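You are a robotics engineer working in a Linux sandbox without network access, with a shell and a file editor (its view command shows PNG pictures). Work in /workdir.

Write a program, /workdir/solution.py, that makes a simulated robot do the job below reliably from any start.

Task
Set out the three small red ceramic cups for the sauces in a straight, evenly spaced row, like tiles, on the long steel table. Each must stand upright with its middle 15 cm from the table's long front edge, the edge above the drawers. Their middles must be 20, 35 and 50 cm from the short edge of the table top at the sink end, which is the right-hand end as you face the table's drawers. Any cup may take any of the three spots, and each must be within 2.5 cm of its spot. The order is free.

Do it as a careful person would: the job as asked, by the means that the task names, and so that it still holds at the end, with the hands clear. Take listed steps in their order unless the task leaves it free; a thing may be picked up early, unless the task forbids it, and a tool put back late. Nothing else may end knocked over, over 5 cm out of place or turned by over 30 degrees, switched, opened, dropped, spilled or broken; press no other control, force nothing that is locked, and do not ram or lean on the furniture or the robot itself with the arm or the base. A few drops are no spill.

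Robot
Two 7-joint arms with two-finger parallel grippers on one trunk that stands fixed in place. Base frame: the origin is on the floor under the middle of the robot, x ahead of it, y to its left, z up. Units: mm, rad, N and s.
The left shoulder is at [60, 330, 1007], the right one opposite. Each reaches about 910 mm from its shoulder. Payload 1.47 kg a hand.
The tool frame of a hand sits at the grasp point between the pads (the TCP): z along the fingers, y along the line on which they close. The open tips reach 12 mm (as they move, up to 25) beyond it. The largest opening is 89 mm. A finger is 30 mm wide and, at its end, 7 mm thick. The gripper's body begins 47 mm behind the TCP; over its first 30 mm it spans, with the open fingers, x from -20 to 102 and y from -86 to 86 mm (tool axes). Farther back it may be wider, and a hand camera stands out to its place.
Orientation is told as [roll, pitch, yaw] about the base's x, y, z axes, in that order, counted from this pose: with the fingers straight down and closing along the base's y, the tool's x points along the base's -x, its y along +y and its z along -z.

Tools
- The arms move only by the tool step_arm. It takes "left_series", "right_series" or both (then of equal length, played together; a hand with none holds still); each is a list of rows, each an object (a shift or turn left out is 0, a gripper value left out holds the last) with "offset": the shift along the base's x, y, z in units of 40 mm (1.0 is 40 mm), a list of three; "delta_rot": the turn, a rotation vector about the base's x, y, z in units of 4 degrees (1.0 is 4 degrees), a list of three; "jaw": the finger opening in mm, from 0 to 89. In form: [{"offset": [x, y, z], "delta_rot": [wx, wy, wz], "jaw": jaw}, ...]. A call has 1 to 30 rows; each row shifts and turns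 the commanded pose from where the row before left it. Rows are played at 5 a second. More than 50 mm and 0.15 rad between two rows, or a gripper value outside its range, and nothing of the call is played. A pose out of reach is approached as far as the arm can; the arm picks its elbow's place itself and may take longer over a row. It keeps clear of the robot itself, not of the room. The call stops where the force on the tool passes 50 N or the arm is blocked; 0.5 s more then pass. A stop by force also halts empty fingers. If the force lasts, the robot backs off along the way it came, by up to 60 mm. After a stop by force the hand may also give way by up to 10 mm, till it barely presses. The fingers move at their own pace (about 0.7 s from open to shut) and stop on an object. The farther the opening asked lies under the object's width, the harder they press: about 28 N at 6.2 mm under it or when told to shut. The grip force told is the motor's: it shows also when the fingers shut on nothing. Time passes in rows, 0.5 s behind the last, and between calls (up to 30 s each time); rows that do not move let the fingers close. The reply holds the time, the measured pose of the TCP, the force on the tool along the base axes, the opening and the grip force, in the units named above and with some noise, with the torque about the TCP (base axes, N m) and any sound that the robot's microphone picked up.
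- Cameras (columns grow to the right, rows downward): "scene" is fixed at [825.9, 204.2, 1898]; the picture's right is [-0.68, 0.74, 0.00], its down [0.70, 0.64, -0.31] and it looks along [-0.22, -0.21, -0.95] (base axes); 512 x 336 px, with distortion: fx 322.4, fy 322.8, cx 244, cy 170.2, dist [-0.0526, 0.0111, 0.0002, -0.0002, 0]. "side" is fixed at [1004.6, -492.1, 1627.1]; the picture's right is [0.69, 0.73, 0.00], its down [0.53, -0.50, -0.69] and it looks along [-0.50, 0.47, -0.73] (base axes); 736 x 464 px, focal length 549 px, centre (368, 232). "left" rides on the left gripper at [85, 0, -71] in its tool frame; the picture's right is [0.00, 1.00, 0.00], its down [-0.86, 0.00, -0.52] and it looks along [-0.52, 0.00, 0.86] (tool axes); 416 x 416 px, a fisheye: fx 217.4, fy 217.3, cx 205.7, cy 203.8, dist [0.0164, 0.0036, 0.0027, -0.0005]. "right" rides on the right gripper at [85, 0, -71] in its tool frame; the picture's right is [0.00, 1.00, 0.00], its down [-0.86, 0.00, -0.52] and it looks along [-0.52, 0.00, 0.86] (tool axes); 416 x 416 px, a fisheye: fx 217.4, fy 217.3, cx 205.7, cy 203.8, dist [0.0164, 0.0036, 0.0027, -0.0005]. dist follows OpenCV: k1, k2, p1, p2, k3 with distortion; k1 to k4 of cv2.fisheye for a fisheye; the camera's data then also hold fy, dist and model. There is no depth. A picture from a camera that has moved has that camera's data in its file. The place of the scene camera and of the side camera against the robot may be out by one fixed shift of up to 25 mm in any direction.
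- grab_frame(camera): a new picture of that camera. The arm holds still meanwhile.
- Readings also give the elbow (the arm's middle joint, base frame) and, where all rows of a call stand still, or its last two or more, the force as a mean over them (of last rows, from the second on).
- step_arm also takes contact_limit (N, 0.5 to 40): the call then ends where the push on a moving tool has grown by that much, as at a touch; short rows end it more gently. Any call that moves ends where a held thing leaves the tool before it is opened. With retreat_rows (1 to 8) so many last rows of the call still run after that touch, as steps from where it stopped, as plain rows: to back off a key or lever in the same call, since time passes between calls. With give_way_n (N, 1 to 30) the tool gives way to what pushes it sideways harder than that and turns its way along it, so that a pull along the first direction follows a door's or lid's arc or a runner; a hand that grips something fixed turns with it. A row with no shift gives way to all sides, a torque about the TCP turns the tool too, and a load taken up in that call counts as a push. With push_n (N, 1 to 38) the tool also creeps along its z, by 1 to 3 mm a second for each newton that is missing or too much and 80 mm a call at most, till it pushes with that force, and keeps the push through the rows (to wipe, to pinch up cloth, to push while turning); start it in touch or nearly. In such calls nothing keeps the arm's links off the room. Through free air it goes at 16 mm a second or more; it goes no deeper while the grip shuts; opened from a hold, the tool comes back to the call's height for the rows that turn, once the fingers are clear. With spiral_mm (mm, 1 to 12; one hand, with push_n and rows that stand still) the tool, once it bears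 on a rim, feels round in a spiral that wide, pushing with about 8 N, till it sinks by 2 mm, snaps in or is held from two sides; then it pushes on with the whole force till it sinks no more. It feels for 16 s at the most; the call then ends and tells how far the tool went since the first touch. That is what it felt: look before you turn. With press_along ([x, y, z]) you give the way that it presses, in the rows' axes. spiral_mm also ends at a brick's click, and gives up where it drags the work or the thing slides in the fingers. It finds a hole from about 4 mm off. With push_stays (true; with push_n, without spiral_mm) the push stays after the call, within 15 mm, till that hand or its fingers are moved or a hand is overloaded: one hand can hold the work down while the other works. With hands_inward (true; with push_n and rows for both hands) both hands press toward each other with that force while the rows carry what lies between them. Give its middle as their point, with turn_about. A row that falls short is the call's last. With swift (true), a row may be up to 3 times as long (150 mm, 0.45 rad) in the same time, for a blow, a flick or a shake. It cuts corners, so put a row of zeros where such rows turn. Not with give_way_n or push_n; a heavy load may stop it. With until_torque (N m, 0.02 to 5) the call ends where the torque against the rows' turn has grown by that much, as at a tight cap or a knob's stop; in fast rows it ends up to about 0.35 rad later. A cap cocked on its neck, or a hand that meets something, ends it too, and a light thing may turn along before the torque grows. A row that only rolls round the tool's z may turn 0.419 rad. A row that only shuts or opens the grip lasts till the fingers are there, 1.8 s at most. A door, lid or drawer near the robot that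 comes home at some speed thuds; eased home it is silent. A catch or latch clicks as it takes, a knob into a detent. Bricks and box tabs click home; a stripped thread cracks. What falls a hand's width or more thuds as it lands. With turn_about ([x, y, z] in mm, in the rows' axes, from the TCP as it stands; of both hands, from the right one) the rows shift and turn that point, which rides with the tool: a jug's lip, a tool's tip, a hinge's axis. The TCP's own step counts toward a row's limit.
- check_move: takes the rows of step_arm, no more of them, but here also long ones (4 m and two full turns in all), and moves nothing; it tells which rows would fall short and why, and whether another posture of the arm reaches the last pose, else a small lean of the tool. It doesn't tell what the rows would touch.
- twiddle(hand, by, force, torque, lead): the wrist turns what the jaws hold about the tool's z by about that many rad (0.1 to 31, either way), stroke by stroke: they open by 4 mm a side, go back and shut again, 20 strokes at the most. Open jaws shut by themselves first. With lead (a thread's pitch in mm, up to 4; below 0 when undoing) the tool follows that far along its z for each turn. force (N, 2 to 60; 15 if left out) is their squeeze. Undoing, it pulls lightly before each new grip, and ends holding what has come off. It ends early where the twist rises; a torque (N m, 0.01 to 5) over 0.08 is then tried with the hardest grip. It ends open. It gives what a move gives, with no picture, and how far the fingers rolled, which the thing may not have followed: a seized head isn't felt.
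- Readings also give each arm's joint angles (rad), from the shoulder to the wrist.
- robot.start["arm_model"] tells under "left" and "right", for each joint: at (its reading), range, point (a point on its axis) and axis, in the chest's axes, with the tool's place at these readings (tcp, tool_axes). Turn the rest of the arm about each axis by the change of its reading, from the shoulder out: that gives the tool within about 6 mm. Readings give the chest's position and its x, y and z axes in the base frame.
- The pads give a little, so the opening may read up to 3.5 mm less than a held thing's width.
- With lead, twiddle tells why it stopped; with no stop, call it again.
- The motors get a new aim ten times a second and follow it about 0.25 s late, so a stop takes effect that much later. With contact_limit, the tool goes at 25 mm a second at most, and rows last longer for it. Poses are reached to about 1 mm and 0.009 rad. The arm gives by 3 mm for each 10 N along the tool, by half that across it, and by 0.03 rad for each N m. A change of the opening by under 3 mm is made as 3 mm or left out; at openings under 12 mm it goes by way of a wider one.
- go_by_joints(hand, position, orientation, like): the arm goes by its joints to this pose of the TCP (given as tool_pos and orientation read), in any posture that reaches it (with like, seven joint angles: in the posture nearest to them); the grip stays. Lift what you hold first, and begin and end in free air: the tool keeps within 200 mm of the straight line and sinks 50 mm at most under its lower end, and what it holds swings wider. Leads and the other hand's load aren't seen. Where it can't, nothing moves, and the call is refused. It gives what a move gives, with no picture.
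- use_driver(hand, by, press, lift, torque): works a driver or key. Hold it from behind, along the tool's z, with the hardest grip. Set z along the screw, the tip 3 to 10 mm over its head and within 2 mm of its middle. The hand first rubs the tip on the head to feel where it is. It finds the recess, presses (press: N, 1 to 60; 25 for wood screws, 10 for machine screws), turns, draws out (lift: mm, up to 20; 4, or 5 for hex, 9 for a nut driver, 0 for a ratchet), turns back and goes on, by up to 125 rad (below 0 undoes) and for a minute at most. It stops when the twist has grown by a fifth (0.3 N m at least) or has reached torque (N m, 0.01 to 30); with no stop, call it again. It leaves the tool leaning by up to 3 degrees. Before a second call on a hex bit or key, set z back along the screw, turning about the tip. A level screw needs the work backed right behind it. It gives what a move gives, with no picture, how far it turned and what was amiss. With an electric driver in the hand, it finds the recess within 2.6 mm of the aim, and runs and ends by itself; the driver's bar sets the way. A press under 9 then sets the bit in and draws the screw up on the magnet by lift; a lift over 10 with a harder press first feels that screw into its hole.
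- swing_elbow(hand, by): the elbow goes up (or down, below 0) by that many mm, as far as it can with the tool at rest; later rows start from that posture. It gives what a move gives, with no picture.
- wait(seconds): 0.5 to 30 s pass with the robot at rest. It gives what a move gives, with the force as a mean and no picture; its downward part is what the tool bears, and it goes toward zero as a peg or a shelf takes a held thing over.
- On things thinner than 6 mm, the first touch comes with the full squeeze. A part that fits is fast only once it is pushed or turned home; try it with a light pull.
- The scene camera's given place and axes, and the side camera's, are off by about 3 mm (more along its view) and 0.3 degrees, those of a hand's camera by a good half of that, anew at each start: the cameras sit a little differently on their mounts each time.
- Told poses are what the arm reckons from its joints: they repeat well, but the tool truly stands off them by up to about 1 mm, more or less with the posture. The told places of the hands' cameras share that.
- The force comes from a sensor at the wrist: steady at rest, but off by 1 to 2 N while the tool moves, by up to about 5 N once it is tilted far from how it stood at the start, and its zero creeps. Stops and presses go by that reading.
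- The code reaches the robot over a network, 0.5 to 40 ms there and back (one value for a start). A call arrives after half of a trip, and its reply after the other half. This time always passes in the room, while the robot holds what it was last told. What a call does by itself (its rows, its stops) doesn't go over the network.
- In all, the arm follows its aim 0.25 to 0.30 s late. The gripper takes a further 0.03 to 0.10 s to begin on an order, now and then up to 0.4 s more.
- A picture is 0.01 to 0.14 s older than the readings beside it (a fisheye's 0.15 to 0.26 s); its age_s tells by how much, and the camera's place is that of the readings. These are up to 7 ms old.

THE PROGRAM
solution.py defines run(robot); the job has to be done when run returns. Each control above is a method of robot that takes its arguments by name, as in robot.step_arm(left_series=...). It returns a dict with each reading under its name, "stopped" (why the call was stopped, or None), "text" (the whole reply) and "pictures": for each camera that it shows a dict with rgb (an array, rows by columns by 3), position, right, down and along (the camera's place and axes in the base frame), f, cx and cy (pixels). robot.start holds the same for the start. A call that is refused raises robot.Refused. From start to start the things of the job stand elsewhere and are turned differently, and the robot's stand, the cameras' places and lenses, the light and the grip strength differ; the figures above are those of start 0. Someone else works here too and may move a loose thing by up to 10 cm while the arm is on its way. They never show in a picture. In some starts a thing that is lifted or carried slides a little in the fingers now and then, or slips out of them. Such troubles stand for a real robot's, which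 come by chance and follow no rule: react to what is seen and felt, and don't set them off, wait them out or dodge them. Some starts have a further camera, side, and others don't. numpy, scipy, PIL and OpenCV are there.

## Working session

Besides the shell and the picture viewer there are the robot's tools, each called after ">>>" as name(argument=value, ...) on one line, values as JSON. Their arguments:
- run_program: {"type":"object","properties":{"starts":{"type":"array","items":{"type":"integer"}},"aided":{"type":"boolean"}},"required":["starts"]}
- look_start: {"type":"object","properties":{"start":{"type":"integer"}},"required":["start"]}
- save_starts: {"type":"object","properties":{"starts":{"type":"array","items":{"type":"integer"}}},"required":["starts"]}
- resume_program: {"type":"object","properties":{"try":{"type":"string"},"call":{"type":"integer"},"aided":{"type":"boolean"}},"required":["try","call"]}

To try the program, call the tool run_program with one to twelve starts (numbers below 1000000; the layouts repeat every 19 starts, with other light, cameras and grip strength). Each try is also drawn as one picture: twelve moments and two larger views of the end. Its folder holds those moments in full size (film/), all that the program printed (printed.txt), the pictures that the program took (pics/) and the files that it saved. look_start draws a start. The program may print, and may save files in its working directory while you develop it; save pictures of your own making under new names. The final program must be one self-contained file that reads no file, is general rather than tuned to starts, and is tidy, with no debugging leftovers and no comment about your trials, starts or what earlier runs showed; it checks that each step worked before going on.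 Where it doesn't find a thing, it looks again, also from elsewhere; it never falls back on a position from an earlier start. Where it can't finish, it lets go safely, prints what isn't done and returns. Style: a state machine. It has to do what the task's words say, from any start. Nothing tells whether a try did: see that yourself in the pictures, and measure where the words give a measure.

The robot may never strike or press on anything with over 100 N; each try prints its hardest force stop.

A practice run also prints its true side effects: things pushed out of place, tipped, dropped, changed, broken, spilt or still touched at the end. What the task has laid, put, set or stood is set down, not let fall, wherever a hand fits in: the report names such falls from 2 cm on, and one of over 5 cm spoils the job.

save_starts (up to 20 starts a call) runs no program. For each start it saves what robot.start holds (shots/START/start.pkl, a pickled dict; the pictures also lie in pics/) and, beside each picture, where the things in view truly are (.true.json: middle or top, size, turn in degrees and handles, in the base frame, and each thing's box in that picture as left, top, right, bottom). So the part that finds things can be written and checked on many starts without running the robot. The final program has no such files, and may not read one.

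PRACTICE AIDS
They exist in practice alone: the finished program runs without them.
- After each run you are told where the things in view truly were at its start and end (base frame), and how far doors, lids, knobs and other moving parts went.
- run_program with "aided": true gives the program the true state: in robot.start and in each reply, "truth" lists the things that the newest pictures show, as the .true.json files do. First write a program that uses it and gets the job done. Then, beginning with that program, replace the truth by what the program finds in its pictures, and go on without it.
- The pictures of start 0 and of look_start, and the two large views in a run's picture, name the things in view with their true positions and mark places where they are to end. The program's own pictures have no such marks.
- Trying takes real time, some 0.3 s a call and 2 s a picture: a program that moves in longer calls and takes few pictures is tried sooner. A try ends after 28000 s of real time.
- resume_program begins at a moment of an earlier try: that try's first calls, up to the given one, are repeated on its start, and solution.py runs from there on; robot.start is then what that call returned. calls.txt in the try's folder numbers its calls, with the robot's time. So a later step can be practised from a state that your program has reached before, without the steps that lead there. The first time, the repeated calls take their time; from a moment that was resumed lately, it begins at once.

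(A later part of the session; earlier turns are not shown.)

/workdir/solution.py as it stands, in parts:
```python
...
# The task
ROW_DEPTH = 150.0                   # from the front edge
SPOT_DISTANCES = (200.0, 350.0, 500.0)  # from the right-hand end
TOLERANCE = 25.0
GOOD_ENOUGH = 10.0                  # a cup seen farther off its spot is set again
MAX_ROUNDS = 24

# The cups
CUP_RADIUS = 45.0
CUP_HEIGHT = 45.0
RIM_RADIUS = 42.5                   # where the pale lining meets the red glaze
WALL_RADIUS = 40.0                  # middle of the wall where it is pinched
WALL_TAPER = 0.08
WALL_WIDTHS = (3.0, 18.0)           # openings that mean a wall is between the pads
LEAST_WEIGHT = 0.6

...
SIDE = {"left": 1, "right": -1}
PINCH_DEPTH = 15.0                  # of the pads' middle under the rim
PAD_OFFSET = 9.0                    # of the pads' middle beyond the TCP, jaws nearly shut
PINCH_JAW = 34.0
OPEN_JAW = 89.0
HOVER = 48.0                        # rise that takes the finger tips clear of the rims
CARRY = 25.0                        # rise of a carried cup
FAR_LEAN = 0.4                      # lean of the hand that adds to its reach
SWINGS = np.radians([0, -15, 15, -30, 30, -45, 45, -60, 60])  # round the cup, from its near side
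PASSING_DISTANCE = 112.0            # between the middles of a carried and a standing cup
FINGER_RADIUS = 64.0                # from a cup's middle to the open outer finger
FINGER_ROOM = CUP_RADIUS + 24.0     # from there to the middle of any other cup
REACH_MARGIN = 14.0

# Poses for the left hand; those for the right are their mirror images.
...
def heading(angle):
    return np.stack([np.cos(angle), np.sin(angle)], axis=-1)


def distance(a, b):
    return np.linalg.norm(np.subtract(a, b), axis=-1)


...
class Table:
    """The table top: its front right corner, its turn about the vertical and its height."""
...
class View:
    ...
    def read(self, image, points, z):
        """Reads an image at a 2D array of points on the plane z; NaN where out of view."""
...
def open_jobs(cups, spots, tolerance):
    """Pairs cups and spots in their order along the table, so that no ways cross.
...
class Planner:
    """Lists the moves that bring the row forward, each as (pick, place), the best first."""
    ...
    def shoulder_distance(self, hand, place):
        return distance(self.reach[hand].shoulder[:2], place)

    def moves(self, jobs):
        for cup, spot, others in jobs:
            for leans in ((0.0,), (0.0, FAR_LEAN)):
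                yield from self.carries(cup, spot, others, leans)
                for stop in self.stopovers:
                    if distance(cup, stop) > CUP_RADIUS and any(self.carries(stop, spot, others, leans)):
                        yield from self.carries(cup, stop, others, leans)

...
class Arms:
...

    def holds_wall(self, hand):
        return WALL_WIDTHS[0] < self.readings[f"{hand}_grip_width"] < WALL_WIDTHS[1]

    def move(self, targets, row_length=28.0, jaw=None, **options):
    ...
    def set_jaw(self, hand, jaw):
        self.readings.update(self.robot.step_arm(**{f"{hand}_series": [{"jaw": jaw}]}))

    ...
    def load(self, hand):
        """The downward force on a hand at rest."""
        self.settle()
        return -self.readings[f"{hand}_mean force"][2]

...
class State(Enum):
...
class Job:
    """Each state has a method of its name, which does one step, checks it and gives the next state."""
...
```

```bash
cd /workdir && sed -n 420,1000p solution.py
```

```text
        if self.is_at(hand, pose):
            return True
        try:
            self.readings.update(self.robot.go_by_joints(
                hand=hand, position=pose[:3].tolist(), orientation=pose[3:].tolist(), like=REST_JOINTS))
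        except self.robot.Refused:
            return self.move({hand: pose})
        return self.is_at(hand, pose)

    def set_jaw(self, hand, jaw):
        self.readings.update(self.robot.step_arm(**{f"{hand}_series": [{"jaw": jaw}]}))

    def settle(self):
        self.readings.update(self.robot.wait(seconds=0.5))

    def load(self, hand):
        """The downward force on a hand at rest."""
        self.settle()
        return -self.readings[f"{hand}_mean force"][2]

    def look(self, *hands):
        self.settle()
        return [View(self.robot.grab_frame(camera=hand)["pictures"][hand]) for hand in hands]

    def look_from(self, left_pose, right_pose):
        self.move({"left": for_hand("left", left_pose), "right": for_hand("right", right_pose)},
                  jaw=OPEN_JAW)
        return self.look(*SIDE)


# ----------------------------------------------------------- state machine

class State(Enum):
    PREPARE = auto()
    MEASURE_TABLE = auto()
    SURVEY = auto()
    PLAN = auto()
    AIM = auto()
    GRASP = auto()
    LIFT = auto()
    CARRY = auto()
    SET_DOWN = auto()
    WITHDRAW = auto()
    REPORT = auto()
    END = auto()


class Job:
    """Each state has a method of its name, which does one step, checks it and gives the next state."""

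    def __init__(self, robot):
        self.robot = robot
        self.arms = Arms(robot)
        self.table = self.planner = None
        self.cups = []
        self.pick = self.place = None
        self.empty_load = 0.0
        self.rounds = 0
        self.setbacks = 0   # since a cup was last carried all the way

    def run(self):
        state = State.PREPARE
        while state is not State.END:
            try:
                state = getattr(self, state.name.lower())()
            except self.robot.Refused as refusal:
                print(f"A call was refused in {state.name}: {refusal}")
                state = self.after_refusal(state)

    def after_refusal(self, state):
        if state in (State.LIFT, State.CARRY):
            return State.SET_DOWN
        if state in (State.AIM, State.GRASP, State.SET_DOWN):
            return State.WITHDRAW
        return State.REPORT

    def setback(self, what, next_state):
        print(what, self.arms.readings["stopped"] or "")
        self.setbacks += 1
        return next_state

    def prepare(self):
        for _ in range(2):
            if all([self.arms.rest(hand) for hand in SIDE]):
                return State.MEASURE_TABLE
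        print("The arms don't get to their rest poses.")
        return State.REPORT

    def measure_table(self):
        views = []
        for number, look in enumerate(LOOKS, 1):
            views += self.arms.look_from(*look)
            if number < 3:
                continue
            rim_z = find_rim_height(views)
            cups = np.array(find_cups(views, rim_z))
            rough = find_table(views, rim_z - CUP_HEIGHT, cups) if len(cups) else None
            if rough is None:
                continue
            corner_views = self.look_at_corner(rough)
            close = find_table(corner_views, rough.z, cups)
            views += corner_views
            if close is not None and distance(close.corner, rough.corner) < 12:
                self.table = replace(rough, corner=(rough.corner + close.corner) / 2)
                self.planner = Planner(self.robot.start, self.table)
                return State.SURVEY
        print("The table's corner or the cups are not to be seen.")
        return State.REPORT

    def look_at_corner(self, table):
        """Two views from above the top, where nothing under it hides its edges."""
        views = []
        for depth, from_end, height, yaw in ((40, 60, 240, -1.55), (90, 150, 210, -2.0)):
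            self.arms.move({"right": np.array([*table.place(depth, from_end), table.z + height, 0, 0, yaw])})
            views += self.arms.look("right")
        return views

    def survey(self):
        views = []
        for look in LOOKS:
            views += self.arms.look_from(*look)
            self.cups = find_cups(views, self.table.rim_z)
            if len(self.cups) == len(SPOT_DISTANCES):
                break
        return State.PLAN

    def plan(self):
        jobs = open_jobs(self.cups, self.table.spots, GOOD_ENOUGH)
        self.rounds += 1
        if not jobs or self.rounds > MAX_ROUNDS:
            return State.REPORT
        moves = list(islice(self.planner.moves(jobs), 200))
        # After repeated setbacks the choice starts farther down the list, with another hold.
        first = 9 * (self.setbacks // 2) % max(len(moves), 1)
        for pick, place in (moves[first:] + moves[:first])[:40]:
            self.arms.rest("left" if pick.hand == "right" else "right")
            poses = [pick.pose(HOVER), pick.pose(), pick.pose(CARRY),
                     place.pose(CARRY), place.pose(), place.pose(HOVER)]
            if self.arms.can_follow(pick.hand, poses):
                self.pick, self.place = pick, place
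                print(f"{pick.hand}: {pick.middle.round()} to {place.middle.round()}")
                return State.AIM
        print("No move is in reach.")
        return State.REPORT

    def aim(self):
        hand = self.pick.hand
        if not self.arms.move({hand: self.pick.pose(HOVER)}, jaw=PINCH_JAW):
            return self.setback("The hand did not get above the cup.", State.WITHDRAW)
        seen = find_cups(self.arms.look(hand), self.table.rim_z)
        near = [cup for cup in seen if distance(cup, self.pick.middle) < 12]
        if not near:
            return self.setback("The cup is not where it was seen.", State.WITHDRAW)
        self.pick = replace(self.pick, middle=near[0])
        return State.GRASP

    def grasp(self):
        hand = self.pick.hand
        if not (self.arms.move({hand: self.pick.pose(HOVER - 10)})
                and self.arms.move({hand: self.pick.pose()}, row_length=4, contact_limit=5)):
            return self.setback("The fingers did not get down beside the wall.", State.WITHDRAW)
        self.empty_load = self.arms.load(hand)
        self.arms.set_jaw(hand, 0)
        if not self.arms.holds_wall(hand):
            return self.setback("The fingers did not shut on the wall.", State.WITHDRAW)
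        return State.LIFT

    def lift(self):
        hand = self.pick.hand
        lifted = self.arms.move({hand: self.pick.pose(CARRY)}, row_length=6)
        weight = self.arms.load(hand) - self.empty_load
        if not (lifted and weight > LEAST_WEIGHT and self.arms.holds_wall(hand)):
            return self.setback("The cup did not come up with the hand.", State.SET_DOWN)
        return State.CARRY

    def carry(self):
        hand = self.place.hand
        if not (self.arms.move({hand: self.place.pose(CARRY)}, row_length=18)
                and self.arms.holds_wall(hand)):
            return self.setback("The cup did not get to its goal in the hand.", State.SET_DOWN)
        self.setbacks = 0
        return State.SET_DOWN

    def set_down(self):
        """Lowers a held cup till the table bears it. A touch that comes early is felt twice."""
        hand = self.place.hand
        table_level = self.place.pose()[2]
        for _ in range(4):
            if not self.arms.holds_wall(hand):
                break
            before = self.arms.pose(hand)[2]
            self.arms.shift_height(hand, min(table_level, before) - before - 8, row_length=2.5, contact_limit=3)
            after = self.arms.pose(hand)[2]
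            if self.arms.readings["stopped"] and (after < table_level + 3 or after > before - 2):
                break
        return State.WITHDRAW

    def withdraw(self):
        """Lets go, if need be, and takes the fingers straight up out of the cup."""
        hand = self.pick.hand
        if self.arms.readings[f"{hand}_grip_width"] > WALL_WIDTHS[0]:
            self.arms.set_jaw(hand, max(PINCH_JAW, min(OPEN_JAW, self.arms.readings[f"{hand}_grip_width"] + 8)))
        clear_z = self.pick.pose(HOVER)[2]
        for _ in range(2):
            rise = clear_z - self.arms.pose(hand)[2]
            if rise < 3 or self.arms.shift_height(hand, rise, row_length=10):
                break
        return State.SURVEY

    def report(self):
        if self.table is None:
            print("Not done: no cup was set out.")
            return State.END
        gaps = [min((distance(cup, spot) for cup in self.cups), default=np.inf) for spot in self.table.spots]
        for from_end, gap in zip(SPOT_DISTANCES, gaps):
            if gap > TOLERANCE:
                print(f"Not done: no upright cup on the spot at {from_end / 10:.0f} cm.")
        if max(gaps) <= TOLERANCE:
            print(f"Done: the cups stand within {max(gaps):.0f} mm of their spots.")
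        return State.END


def run(robot):
    Job(robot).run()
```

```bash
cd /workdir && ls . dev dev/data shots | head -120 && cat dev/t4.py && cat dev/score.py && ls shots/0 shots/0/pics && cat shots/0/pics/*scene*.true.json | head -c 2500
```

```text
.:
dev
pics
runs
shots
solution.py
start0

dev:
data
mont.py
score.py
t1.py
t2.py
t3.py
t4.py
util.py
v1.py
v2.py
vision.py

dev/data:
100.pkl
101.pkl
102.pkl
103.pkl
104.pkl
105.pkl
106.pkl
107.pkl
108.pkl
109.pkl
110.pkl
111.pkl
112.pkl
113.pkl
114.pkl
115.pkl

shots:
0
1
10
11
113
12
13
14
15
16
17
18
2
27
3
37
4
46
5
56
6
7
8
9
import sys,glob,pickle,time; sys.path.insert(0,'.')
from solution import *
np.set_printoptions(precision=1,suppress=True,linewidth=200)
start=pickle.load(open('shots/0/start.pkl','rb'))
for f in sorted(glob.glob('dev/data/*.pkl')):
    D=pickle.load(open(f,'rb'))
    V=[View(p) for t,c,p,tr in D['log'] if t in 'ABC']; K=[View(p) for t,c,p,tr in D['log'] if t[0]=='K']
    t0=time.time(); z=find_rim_height(V); t1=time.time()
    cups=np.array(find_cups(V,z)); T=find_table(V,z-45,cups); C=find_table(K,z-45,cups); t2=time.time()
    tr=np.array([D['front'],D['end']])
    e=[float(distance(np.array(D['cups']),c).min().round(1)) for c in cups]
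    P=Planner(start,T); cups=list(cups); seq=[]
    for i in range(8):
        J=open_jobs(cups,T.spots,10)
        if not J: break
        m=list(islice(P.moves(J),200))
        pick,place=m[0]
        cups=[place.middle if c is pick.middle else c for c in cups]; seq.append(pick.hand[0]+('*' if pick.lean else ''))
    print(f[-7:-4],z,e,T.corner-tr,np.degrees(T.turn),C and C.corner-tr,seq,np.round([t1-t0,t2-t1,time.time()-t2],1))
import sys,glob,re
for d in sorted(glob.glob(f'runs/{sys.argv[1]}_*')):
    t=open(d+'/printed.txt').read()
    print(d,[l[:70] for l in t.splitlines() if not re.match(r'left:|right:|Done|Stopped.*changed by as much',l)])
shots/0:
pics
start.pkl

shots/0/pics:
000_left.json
000_left.png
000_left.true.json
000_right.json
000_right.png
000_right.true.json
000_scene.json
000_scene.png
000_scene.true.json
000_side.json
000_side.png
000_side.true.json
{"time_s": 0.0, "things": [{"name": "ramekin", "centre": [680.0, 61.0, 883.0], "size": [90.0, 88.0, 46.0], "yaw": 22.0, "tilt": 0, "foot_top_z": [860.0, 906.0], "box": [225, 189, 256, 219]}, {"name": "front of the carving table", "top": [685.0, -100.0, 860.0], "size": [240.0, 600.0], "yaw": 0.0}, {"name": "ramekin", "centre": [733.0, 199.0, 883.0], "size": [90.0, 88.0, 46.0], "yaw": 16.0, "tilt": 0, "foot_top_z": [860.0, 906.0], "box": [248, 231, 278, 262]}, {"name": "ramekin", "centre": [610.0, 463.0, 883.0], "size": [90.0, 88.0, 46.0], "yaw": 173.0, "tilt": 0, "foot_top_z": [860.0, 906.0], "box": [339, 260, 374, 293]}]}
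```

```bash
cd /workdir && cat > dev/fuzz.py <<'EOF'
import sys,glob,pickle,json,collections; sys.path.insert(0,'.')
from solution import *
np.set_printoptions(precision=0,suppress=True,linewidth=200)
start=pickle.load(open('shots/0/start.pkl','rb'))
L=[]
for s in range(19):
    cups=[];front=None
    for f in sorted(glob.glob(f'shots/{s}/pics/*.true.json')):
        for t in json.load(open(f))['things']:
            if t['name']=='ramekin':
                c=np.array(t['centre'][:2])
                if all(distance(c,o)>10 for o in cups): cups.append(c)
            elif 'front of' in t['name']: front=t['top']
    if front is None or len(cups)<3: print('skip',s,len(cups),front); continue
    T=Table(np.array([front[0]-135,front[1]-450.]),0.0,860.0)
    L.append((s,T,cups))
    if len(sys.argv)>2: print(s,T.corner,[c-T.corner for c in cups])
rng=np.random.default_rng(1)
res=collections.Counter(); nm=[]
for trial in range(int(sys.argv[1])):
    s,T,cups=L[trial%len(L)]; cups=list(cups); P=Planner(start,T)
    dist_round=rng.integers(0,3); lean=False; n=0; out='loop'; c0=[c-T.corner for c in cups]
    for i in range(24):
        J=open_jobs(cups,T.spots,10)
        if not J: out='ok'; break
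        m=list(islice(P.moves(J),1))
        if not m: out='stuck'; break
        pick,place=m[0]
        k=[c is pick.middle for c in cups].index(True)
        if i==dist_round:
            for _ in range(100):
                c=cups[k]+rng.uniform(50,100)*heading(rng.uniform(0,7))
                if c[0]-T.corner[0]>50 and c[1]-T.corner[1]>50 and all(distance(c,o)>95 for j,o in enumerate(cups) if j!=k):
                    cups[k]=c; break
            continue
        cups[k]=place.middle; lean|=pick.lean>0; n+=1
    res[out,lean]+=1; nm.append(n)
    if out!='ok': print(s,out,T.corner,[c-T.corner for c in cups],[min(P.shoulder_distance(h,c) for h in SIDE).round() for c in cups])
print(res,collections.Counter(nm))
EOF
time python3 dev/fuzz.py 570 v
```

```text
0 [ 550. -550.] [array([130., 611.]), array([183., 749.]), array([  60., 1013.])]
1 [ 450. -550.] [array([169., 493.]), array([197., 646.]), array([118., 883.])]
2 [ 450. -450.] [array([ 47., 621.]), array([166., 732.]), array([168., 910.])]
3 [ 500. -450.] [array([ 58., 660.]), array([189., 606.]), array([190., 889.])]
4 [ 500. -550.] [array([ 87., 414.]), array([190., 750.]), array([ 72., 758.])]
5 [ 450. -500.] [array([185., 497.]), array([ 90., 725.]), array([ 48., 860.])]
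6 [ 500. -500.] [array([ 64., 739.]), array([190., 750.]), array([ 40., 872.])]
7 [ 500. -500.] [array([ 40., 551.]), array([169., 738.]), array([176., 940.])]
8 [ 500. -500.] [array([117., 408.]), array([193., 677.]), array([119., 863.])]
9 [ 550. -550.] [array([153., 534.]), array([136., 759.]), array([ 161., 1052.])]
10 [ 500. -500.] [array([ 83., 456.]), array([157., 688.]), array([ 50., 946.])]
11 [ 450. -500.] [array([102., 565.]), array([189., 721.]), array([138., 965.])]
12 [ 550. -550.] [array([ 63., 421.]), array([190., 750.]), array([ 46., 836.])]
13 [ 500. -550.] [array([155., 450.]), array([155., 652.]), array([ 129., 1019.])]
14 [ 500. -550.] [array([ 70., 490.]), array([193., 659.]), array([175., 900.])]
15 [ 550. -500.] [array([ 51., 669.]), array([190., 750.]), array([137., 881.])]
16 [ 550. -450.] [array([ 75., 457.]), array([182., 722.]), array([137., 898.])]
17 [ 550. -500.] [array([ 64., 541.]), array([116., 749.]), array([ 97., 888.])]
18 [ 450. -500.] [array([135., 646.]), array([190., 750.]), array([ 72., 764.])]
Counter({('ok', False): 552, ('ok', True): 18}) Counter({4: 331, 3: 195, 5: 44})
real	0m10.106s
user	0m9.686s
sys	0m0.204s
```

```bash
cd /workdir && cat > dev/fuzz2.py <<'EOF'
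import sys,glob,pickle,json,collections; sys.path.insert(0,'.')
from solution import *
np.set_printoptions(precision=0,suppress=True,linewidth=200)
start=pickle.load(open('shots/0/start.pkl','rb'))
rng=np.random.default_rng(2)
res=collections.Counter(); nm=[]; shown=0
for trial in range(int(sys.argv[1])):
    T=Table(np.array([rng.choice([450.,500,550]),rng.choice([-550.,-500,-450])]),0.0,860.0); P=Planner(start,T)
    cups=[]
    while len(cups)<3:
        c=T.place(rng.uniform(40,200),rng.uniform(380,1060))
        if all(distance(c,o)>115 for o in cups): cups.append(c)
    lean=False; n=0; out='loop'; left=2
    for i in range(24):
        if left and rng.random()<0.5:
            left-=1; k=rng.integers(3)
            for _ in range(100):
                c=cups[k]+rng.uniform(50,100)*heading(rng.uniform(0,7))
                if c[0]-T.corner[0]>45 and c[1]-T.corner[1]>50 and all(distance(c,o)>92 for j,o in enumerate(cups) if j!=k):
                    cups[k]=c; break
        J=open_jobs(cups,T.spots,10)
        if not J: out='ok'; break
        m=list(islice(P.moves(J),1))
        if not m: out='stuck'; break
        pick,place=m[0]
        k=[c is pick.middle for c in cups].index(True)
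        cups[k]=place.middle; lean|=pick.lean>0; n+=1
    res[out,lean]+=1; nm.append(n)
    if out!='ok' and shown<40: shown+=1; print(out,T.corner,[c-T.corner for c in cups],[int(min(P.shoulder_distance(h,c) for h in SIDE)) for c in cups])
print(res,collections.Counter(nm))
EOF
time python3 dev/fuzz2.py 1500
```

```text
stuck [ 550. -450.] [array([150., 200.]), array([334., 785.]), array([150., 350.])] [644, 824, 680]
stuck [ 550. -550.] [array([150., 350.]), array([257., 564.]), array([150., 200.])] [653, 811, 640]
stuck [ 550. -450.] [array([262., 457.]), array([150., 500.]), array([150., 200.])] [818, 698, 644]
Counter({('ok', False): 1414, ('ok', True): 83, ('stuck', False): 3}) Counter({4: 624, 5: 445, 3: 304, 6: 121, 7: 6})
real	0m28.471s
user	0m28.455s
sys	0m0.066s
```

```bash
cd /workdir && python3 - <<'EOF'
s=open('solution.py').read()
def rep(a,b):
    global s
    assert s.count(a)==1,a
    s=s.replace(a,b)
rep('''ROW_DEPTH = 150.0                   # from the front edge
SPOT_DISTANCES = (200.0, 350.0, 500.0)  # from the right-hand end
TOLERANCE = 25.0
GOOD_ENOUGH = 10.0                  # a cup seen farther off its spot is set again
MAX_ROUNDS = 24
''','''ROW_DEPTH = 150.0                       # from the front edge
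SPOT_DISTANCES = (200.0, 350.0, 500.0)  # from the right-hand end
TOLERANCE = 25.0
GOOD_ENOUGH = 10.0                      # a cup seen farther off its spot is set again
MAX_ROUNDS = 24
''')
rep('''RIM_RADIUS = 42.5                   # where the pale lining meets the red glaze
WALL_RADIUS = 40.0                  # middle of the wall where it is pinched
WALL_TAPER = 0.08
WALL_WIDTHS = (3.0, 18.0)           # openings that mean a wall is between the pads
''','''RIM_RADIUS = 42.5                       # where the pale lining meets the red glaze
WALL_RADIUS = 40.0                      # middle of the wall where it is pinched
WALL_TAPER = 0.08
WALL_WIDTHS = (3.0, 18.0)               # openings that mean a wall is between the pads
''')
rep('''PINCH_DEPTH = 15.0                  # of the pads' middle under the rim
PAD_OFFSET = 9.0                    # of the pads' middle beyond the TCP, jaws nearly shut
PINCH_JAW = 34.0
OPEN_JAW = 89.0
HOVER = 48.0                        # rise that takes the finger tips clear of the rims
CARRY = 25.0                        # rise of a carried cup
FAR_LEAN = 0.4                      # lean of the hand that adds to its reach
SWINGS = np.radians([0, -15, 15, -30, 30, -45, 45, -60, 60])  # round the cup, from its near side
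PASSING_DISTANCE = 112.0            # between the middles of a carried and a standing cup
FINGER_RADIUS = 64.0                # from a cup's middle to the open outer finger
FINGER_ROOM = CUP_RADIUS + 24.0     # from there to the middle of any other cup
REACH_MARGIN = 14.0
''','''PINCH_DEPTH = 15.0                      # of the pads' middle under the rim
PAD_OFFSET = 9.0                        # of the pads' middle beyond the TCP, jaws nearly shut
PINCH_JAW = 34.0
OPEN_JAW = 89.0
HOVER = 48.0                            # rise that takes the finger tips clear of the rims
CARRY = 25.0                            # rise of a carried cup
FAR_LEAN = 0.4                          # lean of the hand that adds to its reach
PASSING_DISTANCE = 112.0                # between the middles of a carried and a standing cup
FINGER_RADIUS = 64.0                    # from a cup's middle to the open outer finger
FINGER_ROOM = CUP_RADIUS + 24.0         # from there to the middle of any other cup
REACH_MARGIN = 14.0
SWINGS = np.radians([0, -15, 15, -30, 30, -45, 45, -60, 60])  # of a hold, from the cup's near side
''')
rep('''        print(what, self.arms.readings["stopped"] or "")
''','''        stopped = self.arms.readings["stopped"]
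        print(f"{what} {stopped}" if stopped else what)
''')
rep('''        moves = list(islice(self.planner.moves(jobs), 200))
        # After repeated setbacks the choice starts farther down the list, with another hold.
        first = 9 * (self.setbacks // 2) % max(len(moves), 1)
        for pick, place in (moves[first:] + moves[:first])[:40]:
''','''        moves = list(islice(self.planner.moves(jobs), self.MOVES_LISTED))
        # After repeated setbacks the choice starts farther down the list, with another hold.
        first = len(SWINGS) * (self.setbacks // 2) % max(len(moves), 1)
        for pick, place in (moves[first:] + moves[:first])[:self.MOVES_CHECKED]:
''')
rep('''                print(f"{pick.hand}: {pick.middle.round()} to {place.middle.round()}")
''','')
rep('''which does one step, checks it and gives the next state."""

''','''which does one step, checks it and gives the next state."""

    MOVES_LISTED = 200
    MOVES_CHECKED = 40

''')
rep('''        if self.arms.readings[f"{hand}_grip_width"] > WALL_WIDTHS[0]:
            self.arms.set_jaw(hand, max(PINCH_JAW, min(OPEN_JAW, self.arms.readings[f"{hand}_grip_width"] + 8)))
''','''        opening = self.arms.opening(hand)
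        if opening > WALL_WIDTHS[0]:
            self.arms.set_jaw(hand, float(np.clip(opening + 8, PINCH_JAW, OPEN_JAW)))
''')
rep('''    def holds_wall(self, hand):
        return WALL_WIDTHS[0] < self.readings[f"{hand}_grip_width"] < WALL_WIDTHS[1]
''','''    def opening(self, hand):
        return self.readings[f"{hand}_grip_width"]

    def holds_wall(self, hand):
        return WALL_WIDTHS[0] < self.opening(hand) < WALL_WIDTHS[1]
''')
open('dev/clean.py','w').write(s)
EOF
cat > dev/fault_tail.py <<'EOF'


# ======================= test harness (temporary) =======================
class Faulty:
    def __init__(self, robot, faults):
        self._r = robot; self.faults = list(faults); self.state = None; self.job = None
    def __getattr__(self, n):
        return getattr(self._r, n)
    def step_arm(self, **kw):
        f = self.faults[0] if self.faults else None
        key = [k for k in kw if k.endswith("_series")][0]
        rows = kw[key]
        if f == "dropcarry" and self.state == "carry" and len(rows) > 8:
            rows[len(rows) // 3]["jaw"] = 22; rows[len(rows) // 3 + 3]["jaw"] = 0
            print("FAULT", self.faults.pop(0))
        elif f == "dropopen" and self.state == "carry" and len(rows) > 8:
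            rows[len(rows) // 2]["jaw"] = 30
            print("FAULT", self.faults.pop(0))
        elif f == "droplift" and self.state == "lift":
            rows += [{"jaw": 25}, {}, {}, {"offset": [0, 0, .3]}, {"jaw": 0}, {}, {}, {"offset": [0, 0, -.3]}]
            print("FAULT", self.faults.pop(0))
        elif f == "low" and self.state == "lift":
            kw[key] = [{"jaw": 25}, {}, {"offset": [0, 0, .35]}, {"jaw": 0}, {}, {}, {}, {"offset": [0, 0, .27]}]
            print("FAULT", self.faults.pop(0))
        r = self._r.step_arm(**kw)
        if self.state in ("lift", "carry", "set_down"):
            h = key[:-7]
            print("   ", self.state, np.round(r[h + "_tool_pos"]), r[h + "_grip_width"], np.round(r[h + "_force"], 1), bool(r["stopped"]), "SOUND" if "thud" in r["text"] else "")
        return r


def traced(robot):
    job = Job(robot)
    for st in State:
        name = st.name.lower()
        if hasattr(job, name):
            def wrap(fn=getattr(job, name), name=name):
                robot.state = name
                out = fn()
                if name == "plan" and out is State.AIM:
                    print(job.pick.hand, job.pick.middle.round(), "->", job.place.middle.round(), "lean", job.pick.lean)
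                return out
            setattr(job, name, wrap)
    return job


def run(robot):
    traced(Faulty(robot, FAULTS)).run()
EOF
cat > dev/mk.sh <<'EOF'
#!/bin/bash
# usage: dev/mk.sh 'python list of faults' [extra file]
cat dev/clean.py dev/fault_tail.py > solution.py
echo "FAULTS = $1" >> solution.py
[ -n "$2" ] && cat "$2" >> solution.py
python3 -c "import solution"
EOF
chmod +x dev/mk.sh && dev/mk.sh '["dropcarry","droplift","low","dropopen"]' && echo ok
```

```text
ok
```

>>> run_program(starts=[300,301])

```text
start 300: the program ran to its end; ended at 193 s after 126 calls; force stops 0; side effects: none; picture: runs/010_start300/film.png
truly, at the start (base frame, mm): ramekin middle [601.0, 169.0, 883.0], turned -40.0 degrees; front of the carving table top [685.0, -50.0, 860.0], turned 0.0 degrees; ramekin middle [740.0, 250.0, 883.0], turned 0.0 degrees; ramekin middle [687.0, 381.0, 883.0], turned 7.0 degrees
truly, at the end (base frame, mm): ramekin middle [700.0, -296.0, 883.0], turned -93.0 degrees; front of the carving table top [685.0, -50.0, 860.0], turned 0.0 degrees; ramekin middle [699.0, -144.0, 883.0], turned -37.0 degrees; ramekin middle [698.0, 3.0, 883.0], turned -26.0 degrees; meat claw middle [882.0, 134.0, 871.0], turned 8.0 degrees; kitchen scale tare button middle [864.0, -125.0, 879.0], slid to -0.0 (shut 0.0, open 2.0)
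truly, parts that move: kitchen scale tare button slides from 0 (shut) to 2 (open) mm: -0 at the start, -0 to -0 on the way, -0 at the end; right table drawer slides from 0 (shut) to 380 (open) mm: 0 at the start, 0 to 0 on the way, 0 at the end; middle table drawer slides from 0 (shut) to 380 (open) mm: 0 at the start, 0 to 0 on the way, 0 at the end
right [597. 169.] -> [ 698. -296.] lean 0.0
    lift [573. 144. 924.] 8.1 [ 0.2 -0.3 -2. ] False 
FAULT dropcarry
    carry [ 658. -298.  924.] 8.1 [0.4 0.3 0.1] False 
    set_down [ 658. -298.  924.] 8.1 [0.7 0.  0.2] True 
left [734. 249.] -> [658.   4.] lean 0.0
The cup is not where it was seen.
left [777. 293.] -> [658.   4.] lean 0.0
FAULT droplift
    lift [742. 296. 930.] 0.0 [-1.2  0.4  8.1] False 
The cup did not come up with the hand.
left [772. 291.] -> [658.   4.] lean 0.0
FAULT low
    lift [739. 304. 923.] 7.8 [-0.1 -0.5 -1.5] False 
FAULT dropopen
    carry [622.  23. 924.] 30.4 [ 0.2 -0.2  0. ] False 
The cup did not get to its goal in the hand.
right [655.  30.] -> [ 698. -146.] lean 0.0
    lift [632.   3. 925.] 8.4 [ 0.1 -0.4 -2.1] False 
    carry [ 659. -156.  924.] 8.4 [ 0.1 -0.3 -2.1] False 
    set_down [ 660. -156.  898.] 8.4 [ 0.1 -0.2 -2. ] True 
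left [682. 379.] -> [698.   4.] lean 0.0
    lift [647. 376. 925.] 8.7 [-0.3 -0.6 -2.2] False 
    carry [662.  22. 924.] 8.4 [-0.1 -0.8 -2.1] False 
    set_down [661.  22. 898.] 8.4 [-0.1 -0.6 -1.8] True 
Done: the cups stand within 5 mm of their spots.

start 301: the program ran to its end; ended at 176 s after 116 calls; force stops 0; side effects: none; picture: runs/010_start301/film.png
truly, at the start (base frame, mm): ramekin middle [625.0, 7.0, 883.0], turned -106.0 degrees; front of the carving table top [685.0, 0.0, 860.0], turned 0.0 degrees; ramekin middle [732.0, 272.0, 883.0], turned 90.0 degrees; ramekin middle [687.0, 448.0, 883.0], turned 82.0 degrees
truly, at the end (base frame, mm): ramekin middle [700.0, -249.0, 883.0], turned -147.0 degrees; front of the carving table top [685.0, 0.0, 860.0], turned 0.0 degrees; ramekin middle [698.0, -100.0, 883.0], turned 61.0 degrees; ramekin middle [700.0, 49.0, 883.0], turned 54.0 degrees; meat claw middle [882.0, 184.0, 871.0], turned 8.0 degrees; kitchen scale tare button middle [864.0, -75.0, 879.0], slid to -0.0 (shut 0.0, open 2.0)
truly, parts that move: kitchen scale tare button slides from 0 (shut) to 2 (open) mm: -0 at the start, -0 to -0 on the way, -0 at the end; right table drawer slides from 0 (shut) to 380 (open) mm: 0 at the start, 0 to 0 on the way, 0 at the end; middle table drawer slides from 0 (shut) to 380 (open) mm: 0 at the start, 0 to 0 on the way, 0 at the end
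right [625.   5.] -> [ 699. -250.] lean 0.0
    lift [591. -15. 920.] 8.0 [ 0.4  0.2 -2.3] False 
FAULT dropcarry
    carry [ 659. -255.  921.] 8.0 [0.2 0.2 0.1] False 
    set_down [ 659. -255.  921.] 8.0 [0.7 0.  0. ] True 
left [733. 270.] -> [660.   0.] lean 0.0
FAULT droplift
    lift [695. 279. 931.] 0.0 [-4.1  0.4 11.5] False 
The cup did not come up with the hand.
left [735. 273.] -> [660.   0.] lean 0.0
FAULT low
    lift [696. 282. 920.] 8.0 [-0.3  0.1 -2.1] False 
FAULT dropopen
    carry [624.  20. 921.] 30.4 [0.2 0.6 0.2] False 
The cup did not get to its goal in the hand.
right [660.  22.] -> [ 699. -100.] lean 0.0
    lift [633.  -6. 921.] 8.0 [ 0.1  0.  -2. ] False 
    carry [ 661. -114.  921.] 8.0 [ 0.1  0.4 -1.9] False 
    set_down [ 660. -114.  896.] 8.0 [ 0.5  0.  -1.9] True 
left [688. 446.] -> [700.  50.] lean 0.0
    lift [648. 446. 920.] 7.6 [-0.3  0.1 -2. ] False 
    carry [663.  65. 920.] 7.6 [-0.4  0.3 -1.9] False 
    set_down [663.  66. 896.] 7.6 [-0.6  0.2 -1.6] True 
Done: the cups stand within 3 mm of their spots.
```

View /workdir/runs/010_start300/film.png

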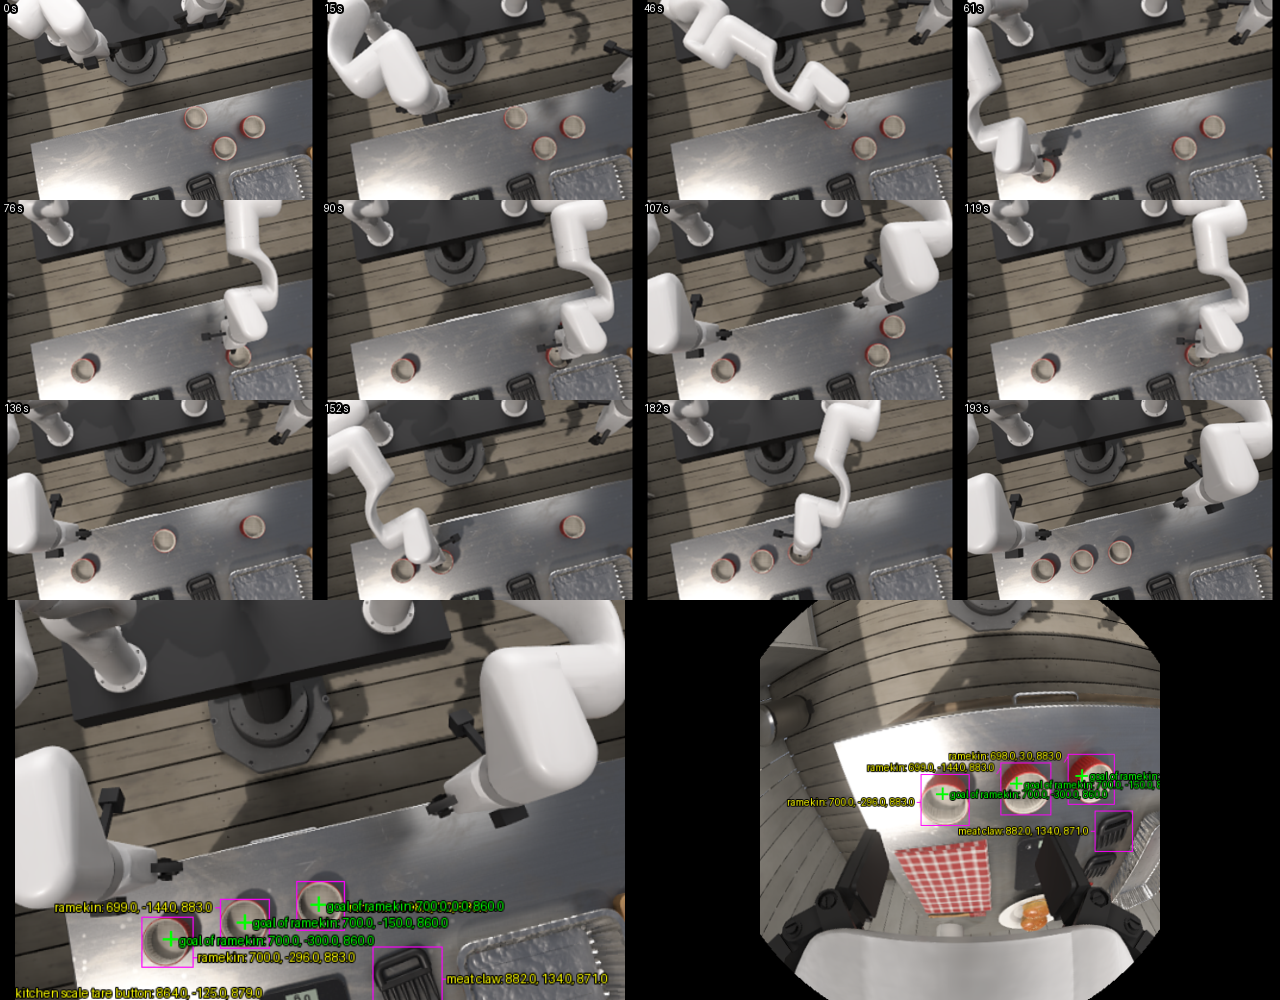

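```bash
cd /workdir && cat > dev/scramble.py <<'EOF'


def run(robot):
    """Puts the cups in awkward places first, then does the job from scratch."""
    global PASSING_DISTANCE, GOOD_ENOUGH
    faulty = Faulty(robot, FAULTS)
    true_spots = Table.spots
    Table.spots = property(lambda t: np.array([t.place(*p) for p in SCRAMBLE]))
    keep = PASSING_DISTANCE
    PASSING_DISTANCE = 93.0
    print("--- scramble")
    first = traced(faulty); first.run()
    Table.spots = true_spots
    PASSING_DISTANCE = keep
    print("--- job")
    second = traced(faulty); second.arms.readings = first.arms.readings
    second.run()
EOF
sed -i 's/if self.state in ("lift", "carry", "set_down"):/if VERBOSE and self.state in ("lift", "carry", "set_down"):/' dev/fault_tail.py && echo 'VERBOSE = False' >> dev/fault_tail.py
dev/mk.sh '[]; SCRAMBLE=[(60,560),(145,510),(145,608)]' dev/scramble.py && echo ok
```

```text
ok
```

>>> run_program(starts=[302,303])

```text
start 302: the program ran to its end; ended at 257 s after 172 calls; force stops 0; side effects: none; picture: runs/011_start302/film.png
truly, at the start (base frame, mm): ramekin middle [614.0, 41.0, 883.0], turned -53.0 degrees; front of the carving table top [685.0, -50.0, 860.0], turned 0.0 degrees; ramekin middle [666.0, 249.0, 883.0], turned -66.0 degrees; ramekin middle [647.0, 388.0, 883.0], turned 82.0 degrees
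truly, at the end (base frame, mm): ramekin middle [699.0, -295.0, 883.0], turned -24.0 degrees; front of the carving table top [685.0, -50.0, 860.0], turned 0.0 degrees; ramekin middle [700.0, -146.0, 883.0], turned -105.0 degrees; ramekin middle [700.0, 5.0, 883.0], turned 47.0 degrees; kitchen scale tare button middle [864.0, -125.0, 879.0], slid to -0.0 (shut 0.0, open 2.0); meat claw middle [882.0, 134.0, 871.0], turned 8.0 degrees
truly, parts that move: kitchen scale tare button slides from 0 (shut) to 2 (open) mm: -0 at the start, -0 to -0 on the way, -0 at the end; right table drawer slides from 0 (shut) to 380 (open) mm: 0 at the start, 0 to 0 on the way, 0 at the end; middle table drawer slides from 0 (shut) to 380 (open) mm: 0 at the start, 0 to 0 on the way, 0 at the end
--- scramble
left [612.  41.] -> [694.  14.] lean 0.0
The cup is not where it was seen.
left [664. 248.] -> [609.  64.] lean 0.0
left [628. -55.] -> [694.  14.] lean 0.0
left [645. 385.] -> [694. 112.] lean 0.0
Done: the cups stand within 3 mm of their spots.
--- job
right [692.  14.] -> [ 699. -296.] lean 0.0
right [609.  64.] -> [ 699. -146.] lean 0.0
left [692. 112.] -> [699.   4.] lean 0.0
Done: the cups stand within 3 mm of their spots.

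start 303: the program ran to its end; ended at 246 s after 162 calls; force stops 0; side effects: none; picture: runs/011_start303/film.png
truly, at the start (base frame, mm): ramekin middle [585.0, 146.0, 883.0], turned 92.0 degrees; front of the carving table top [585.0, -50.0, 860.0], turned 0.0 degrees; ramekin middle [640.0, 250.0, 883.0], turned 0.0 degrees; ramekin middle [522.0, 264.0, 883.0], turned 95.0 degrees
truly, at the end (base frame, mm): ramekin middle [600.0, -296.0, 883.0], turned 50.0 degrees; front of the carving table top [585.0, -50.0, 860.0], turned 0.0 degrees; ramekin middle [600.0, -149.0, 883.0], turned 48.0 degrees; ramekin middle [599.0, 3.0, 883.0], turned -22.0 degrees; kitchen scale tare button middle [764.0, -125.0, 879.0], slid to -0.0 (shut 0.0, open 2.0); meat claw middle [782.0, 134.0, 871.0], turned 8.0 degrees; kitchen scale middle [850.0, -70.0, 869.0], turned -90.0 degrees; tea towel middle [905.0, -338.0, 863.0], its own corners [[738.0, -224.0, 861.0], [740.0, -229.0, 863.0], [747.0, -228.0, 864.0], [751.0, -228.0, 866.0]], 27% lying open
truly, parts that move: kitchen scale tare button slides from 0 (shut) to 2 (open) mm: -0 at the start, -0 to -0 on the way, -0 at the end; right table drawer slides from 0 (shut) to 380 (open) mm: 0 at the start, 0 to 0 on the way, 0 at the end
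--- scramble
left [584. 148.] -> [595.  11.] lean 0.0
left [521. 265.] -> [510.  61.] lean 0.0
left [638. 251.] -> [595. 109.] lean 0.0
Done: the cups stand within 3 mm of their spots.
--- job
right [593.  13.] -> [ 599. -297.] lean 0.0
right [509.  62.] -> [ 599. -147.] lean 0.0
left [593. 111.] -> [599.   3.] lean 0.0
Done: the cups stand within 2 mm of their spots.
```

```bash
cd /workdir && dev/mk.sh '[]; SCRAMBLE=[(228,530),(45,700),(215,1120)]' dev/scramble.py && echo ok
```

```text
ok
```

>>> run_program(starts=[304,313])

```text
start 304: the program ran to its end; ended at 266 s after 163 calls; force stops 0; side effects: none; picture: runs/012_start304/film.png
truly, at the start (base frame, mm): ramekin middle [680.0, 61.0, 883.0], turned 22.0 degrees; front of the carving table top [685.0, -100.0, 860.0], turned 0.0 degrees; ramekin middle [733.0, 199.0, 883.0], turned 16.0 degrees; ramekin middle [610.0, 463.0, 883.0], turned 173.0 degrees
truly, at the end (base frame, mm): ramekin middle [699.0, -348.0, 883.0], turned -17.0 degrees; front of the carving table top [685.0, -100.0, 860.0], turned 0.0 degrees; ramekin middle [700.0, -195.0, 883.0], turned -18.0 degrees; ramekin middle [700.0, -43.0, 883.0], turned 155.0 degrees; kitchen scale tare button middle [864.0, -175.0, 879.0], slid to -0.0 (shut 0.0, open 2.0); meat claw middle [882.0, 84.0, 871.0], turned 8.0 degrees
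truly, parts that move: kitchen scale tare button slides from 0 (shut) to 2 (open) mm: -0 at the start, -0 to -0 on the way, -0 at the end; right table drawer slides from 0 (shut) to 380 (open) mm: 0 at the start, 0 to 0 on the way, 0 at the end; middle table drawer slides from 0 (shut) to 380 (open) mm: 0 at the start, 0 to 0 on the way, 0 at the end
--- scramble
right [679.  63.] -> [780. -15.] lean 0.4
left [732. 200.] -> [597. 155.] lean 0.0
left [611. 462.] -> [769. 575.] lean 0.4
Done: the cups stand within 4 mm of their spots.
--- job
right [776. -16.] -> [ 700. -346.] lean 0.4
right [596. 157.] -> [ 701. -196.] lean 0.0
left [766. 575.] -> [701. -46.] lean 0.4
Done: the cups stand within 5 mm of their spots.

start 313: the program ran to its end; ended at 259 s after 163 calls; force stops 0; side effects: none; picture: runs/012_start313/film.png
truly, at the start (base frame, mm): ramekin middle [703.0, -16.0, 883.0], turned -59.0 degrees; front of the carving table top [685.0, -100.0, 860.0], turned 0.0 degrees; ramekin middle [686.0, 209.0, 883.0], turned 40.0 degrees; ramekin middle [711.0, 502.0, 883.0], turned 175.0 degrees
truly, at the end (base frame, mm): ramekin middle [697.0, -353.0, 883.0], turned -94.0 degrees; front of the carving table top [685.0, -100.0, 860.0], turned 0.0 degrees; ramekin middle [698.0, -199.0, 883.0], turned 1.0 degrees; ramekin middle [700.0, -48.0, 883.0], turned 147.0 degrees; kitchen scale tare button middle [864.0, -175.0, 879.0], slid to -0.0 (shut 0.0, open 2.0); meat claw middle [882.0, 84.0, 871.0], turned 8.0 degrees
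truly, parts that move: kitchen scale tare button slides from 0 (shut) to 2 (open) mm: -0 at the start, -0 to -0 on the way, -0 at the end; right table drawer slides from 0 (shut) to 380 (open) mm: 0 at the start, 0 to 0 on the way, 0 at the end; middle table drawer slides from 0 (shut) to 380 (open) mm: 0 at the start, 0 to 0 on the way, 0 at the end
--- scramble
right [700. -18.] -> [777. -17.] lean 0.4
left [683. 207.] -> [594. 153.] lean 0.0
left [709. 497.] -> [764. 573.] lean 0.4
Done: the cups stand within 8 mm of their spots.
--- job
right [773. -23.] -> [ 699. -349.] lean 0.4
right [593. 153.] -> [ 699. -199.] lean 0.0
left [760. 570.] -> [699. -49.] lean 0.0
Done: the cups stand within 6 mm of their spots.
```

```bash
cd /workdir && cat > dev/miss.py <<'EOF'
VERBOSE = False
MISSES = [(20, 0), (-20, 0), (-36, 0), (0, 30), (12, 0)]
_aim = Job.aim
def aim(self):
    out = _aim(self)
    if out is State.GRASP and MISSES:
        a, b = MISSES.pop(0)
        print("MISS", a, b)
        p = self.pick
        self.pick = replace(p, middle=p.middle + a * heading(p.angle) + b * heading(p.angle + np.pi / 2))
    return out
Job.aim = aim
EOF
dev/mk.sh '[]' dev/miss.py && echo ok
```

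```text
ok
```

>>> run_program(starts=[305,307])

```text
start 305: the program ran to its end; ended at 189 s after 135 calls; force stops 0; side effects: none; picture: runs/013_start305/film.png
truly, at the start (base frame, mm): ramekin middle [619.0, -57.0, 883.0], turned 135.0 degrees; front of the carving table top [585.0, -100.0, 860.0], turned 0.0 degrees; ramekin middle [647.0, 96.0, 883.0], turned -3.0 degrees; ramekin middle [568.0, 333.0, 883.0], turned -74.0 degrees; kitchen scale tare button middle [764.0, -175.0, 879.0], slid to -0.0 (shut 0.0, open 2.0)
truly, at the end (base frame, mm): ramekin middle [598.0, -349.0, 883.0], turned 124.0 degrees; front of the carving table top [585.0, -100.0, 860.0], turned 0.0 degrees; ramekin middle [598.0, -200.0, 883.0], turned -23.0 degrees; ramekin middle [597.0, -51.0, 883.0], turned -109.0 degrees; kitchen scale tare button middle [764.0, -175.0, 879.0], slid to -0.0 (shut 0.0, open 2.0); meat claw middle [782.0, 84.0, 871.0], turned 8.0 degrees; kitchen scale middle [850.0, -120.0, 869.0], turned -90.0 degrees
truly, parts that move: kitchen scale tare button slides from 0 (shut) to 2 (open) mm: -0 at the start, -0 to -0 on the way, -0 at the end; middle table drawer slides from 0 (shut) to 380 (open) mm: 0 at the start, 0 to 0 on the way, 0 at the end; right table drawer slides from 0 (shut) to 380 (open) mm: 0 at the start, 0 to 0 on the way, 0 at the end
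right [617. -59.] -> [ 598. -350.] lean 0.0
MISS 20 0
The fingers did not get down beside the wall. stopped in row 4 (right hand): the force on the tool changed by as much as was asked; the commanded pose now lies on the row's line, as far along as the tool got
right [620. -58.] -> [ 598. -350.] lean 0.0
MISS -20 0
The fingers did not get down beside the wall. stopped in row 4 (right hand): the force on the tool changed by as much as was asked; the commanded pose now lies on the row's line, as far along as the tool got
right [619. -58.] -> [ 598. -350.] lean 0.0
MISS -36 0
The fingers did not shut on the wall.
right [619. -58.] -> [ 598. -350.] lean 0.0
MISS 0 30
The fingers did not get down beside the wall. stopped in row 4 (right hand): the force on the tool changed by as much as was asked; the commanded pose now lies on the row's line, as far along as the tool got
right [620. -58.] -> [ 598. -350.] lean 0.0
MISS 12 0
right [646.  94.] -> [ 598. -200.] lean 0.0
left [567. 333.] -> [598. -50.] lean 0.0
Done: the cups stand within 4 mm of their spots.

start 307: the program ran to its end; ended at 233 s after 165 calls; force stops 0; side effects: none; picture: runs/013_start307/film.png
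truly, at the start (base frame, mm): ramekin middle [558.0, 210.0, 883.0], turned 101.0 degrees; front of the carving table top [635.0, 0.0, 860.0], turned 0.0 degrees; ramekin middle [689.0, 156.0, 883.0], turned -73.0 degrees; ramekin middle [690.0, 439.0, 883.0], turned 112.0 degrees
truly, at the end (base frame, mm): ramekin middle [650.0, -250.0, 883.0], turned -132.0 degrees; front of the carving table top [635.0, 0.0, 860.0], turned 0.0 degrees; ramekin middle [650.0, -100.0, 883.0], turned 77.0 degrees; ramekin middle [649.0, 50.0, 883.0], turned 76.0 degrees; meat claw middle [832.0, 184.0, 871.0], turned 8.0 degrees; kitchen scale tare button middle [814.0, -75.0, 879.0], slid to -0.0 (shut 0.0, open 2.0)
truly, parts that move: kitchen scale tare button slides from 0 (shut) to 2 (open) mm: -0 at the start, -0 to -0 on the way, -0 at the end; right table drawer slides from 0 (shut) to 380 (open) mm: 0 at the start, 0 to 0 on the way, 0 at the end; middle table drawer slides from 0 (shut) to 380 (open) mm: 0 at the start, 0 to 0 on the way, 0 at the end
left [689. 154.] -> [610.  -0.] lean 0.0
MISS 20 0
The fingers did not get down beside the wall. stopped in row 4 (left hand): the force on the tool changed by as much as was asked; the commanded pose now lies on the row's line, as far along as the tool got
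left [689. 154.] -> [610.  -0.] lean 0.0
MISS -20 0
The fingers did not get down beside the wall. stopped in row 5 (left hand): the force on the tool changed by as much as was asked; the commanded pose now lies on the row's line, as far along as the tool got
left [688. 154.] -> [610.  -0.] lean 0.0
MISS -36 0
The fingers did not get down beside the wall. stopped in row 6 (left hand): the force on the tool changed by as much as was asked; the commanded pose now lies on the row's line, as far along as the tool got
left [689. 153.] -> [610.  -0.] lean 0.0
MISS 0 30
The fingers did not get down beside the wall. stopped in row 5 (left hand): the force on the tool changed by as much as was asked; the commanded pose now lies on the row's line, as far along as the tool got
left [690. 154.] -> [610.  -0.] lean 0.0
MISS 12 0
The fingers did not get down beside the wall. stopped in row 4 (left hand): the force on the tool changed by as much as was asked; the commanded pose now lies on the row's line, as far along as the tool got
left [689. 154.] -> [610.  -0.] lean 0.0
right [610.  -3.] -> [ 650. -250.] lean 0.0
left [553. 210.] -> [ 650. -100.] lean 0.0
left [689. 438.] -> [650.  50.] lean 0.0
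Done: the cups stand within 2 mm of their spots.
```

```bash
cd /workdir && cp dev/clean.py solution.py && python3 -c "import solution" && (python3 -m pyflakes solution.py 2>&1 | head) ; awk 'length>115{print FILENAME": "FNR": "length}' solution.py; grep -n "print(" solution.py; diff <(cat dev/v2.py) solution.py | grep -c '^[<>]'
```

```text
python3.13: No module named pyflakes
492:                print(f"A call was refused in {state.name}: {refusal}")
504:        print(f"{what} {stopped}" if stopped else what)
512:        print("The arms don't get to their rest poses.")
533:        print("The table's corner or the cups are not to be seen.")
568:        print("No move is in reach.")
638:            print("Not done: no cup was set out.")
643:                print(f"Not done: no upright cup on the spot at {from_end / 10:.0f} cm.")
645:            print(f"Done: the cups stand within {max(gaps):.0f} mm of their spots.")
51
```

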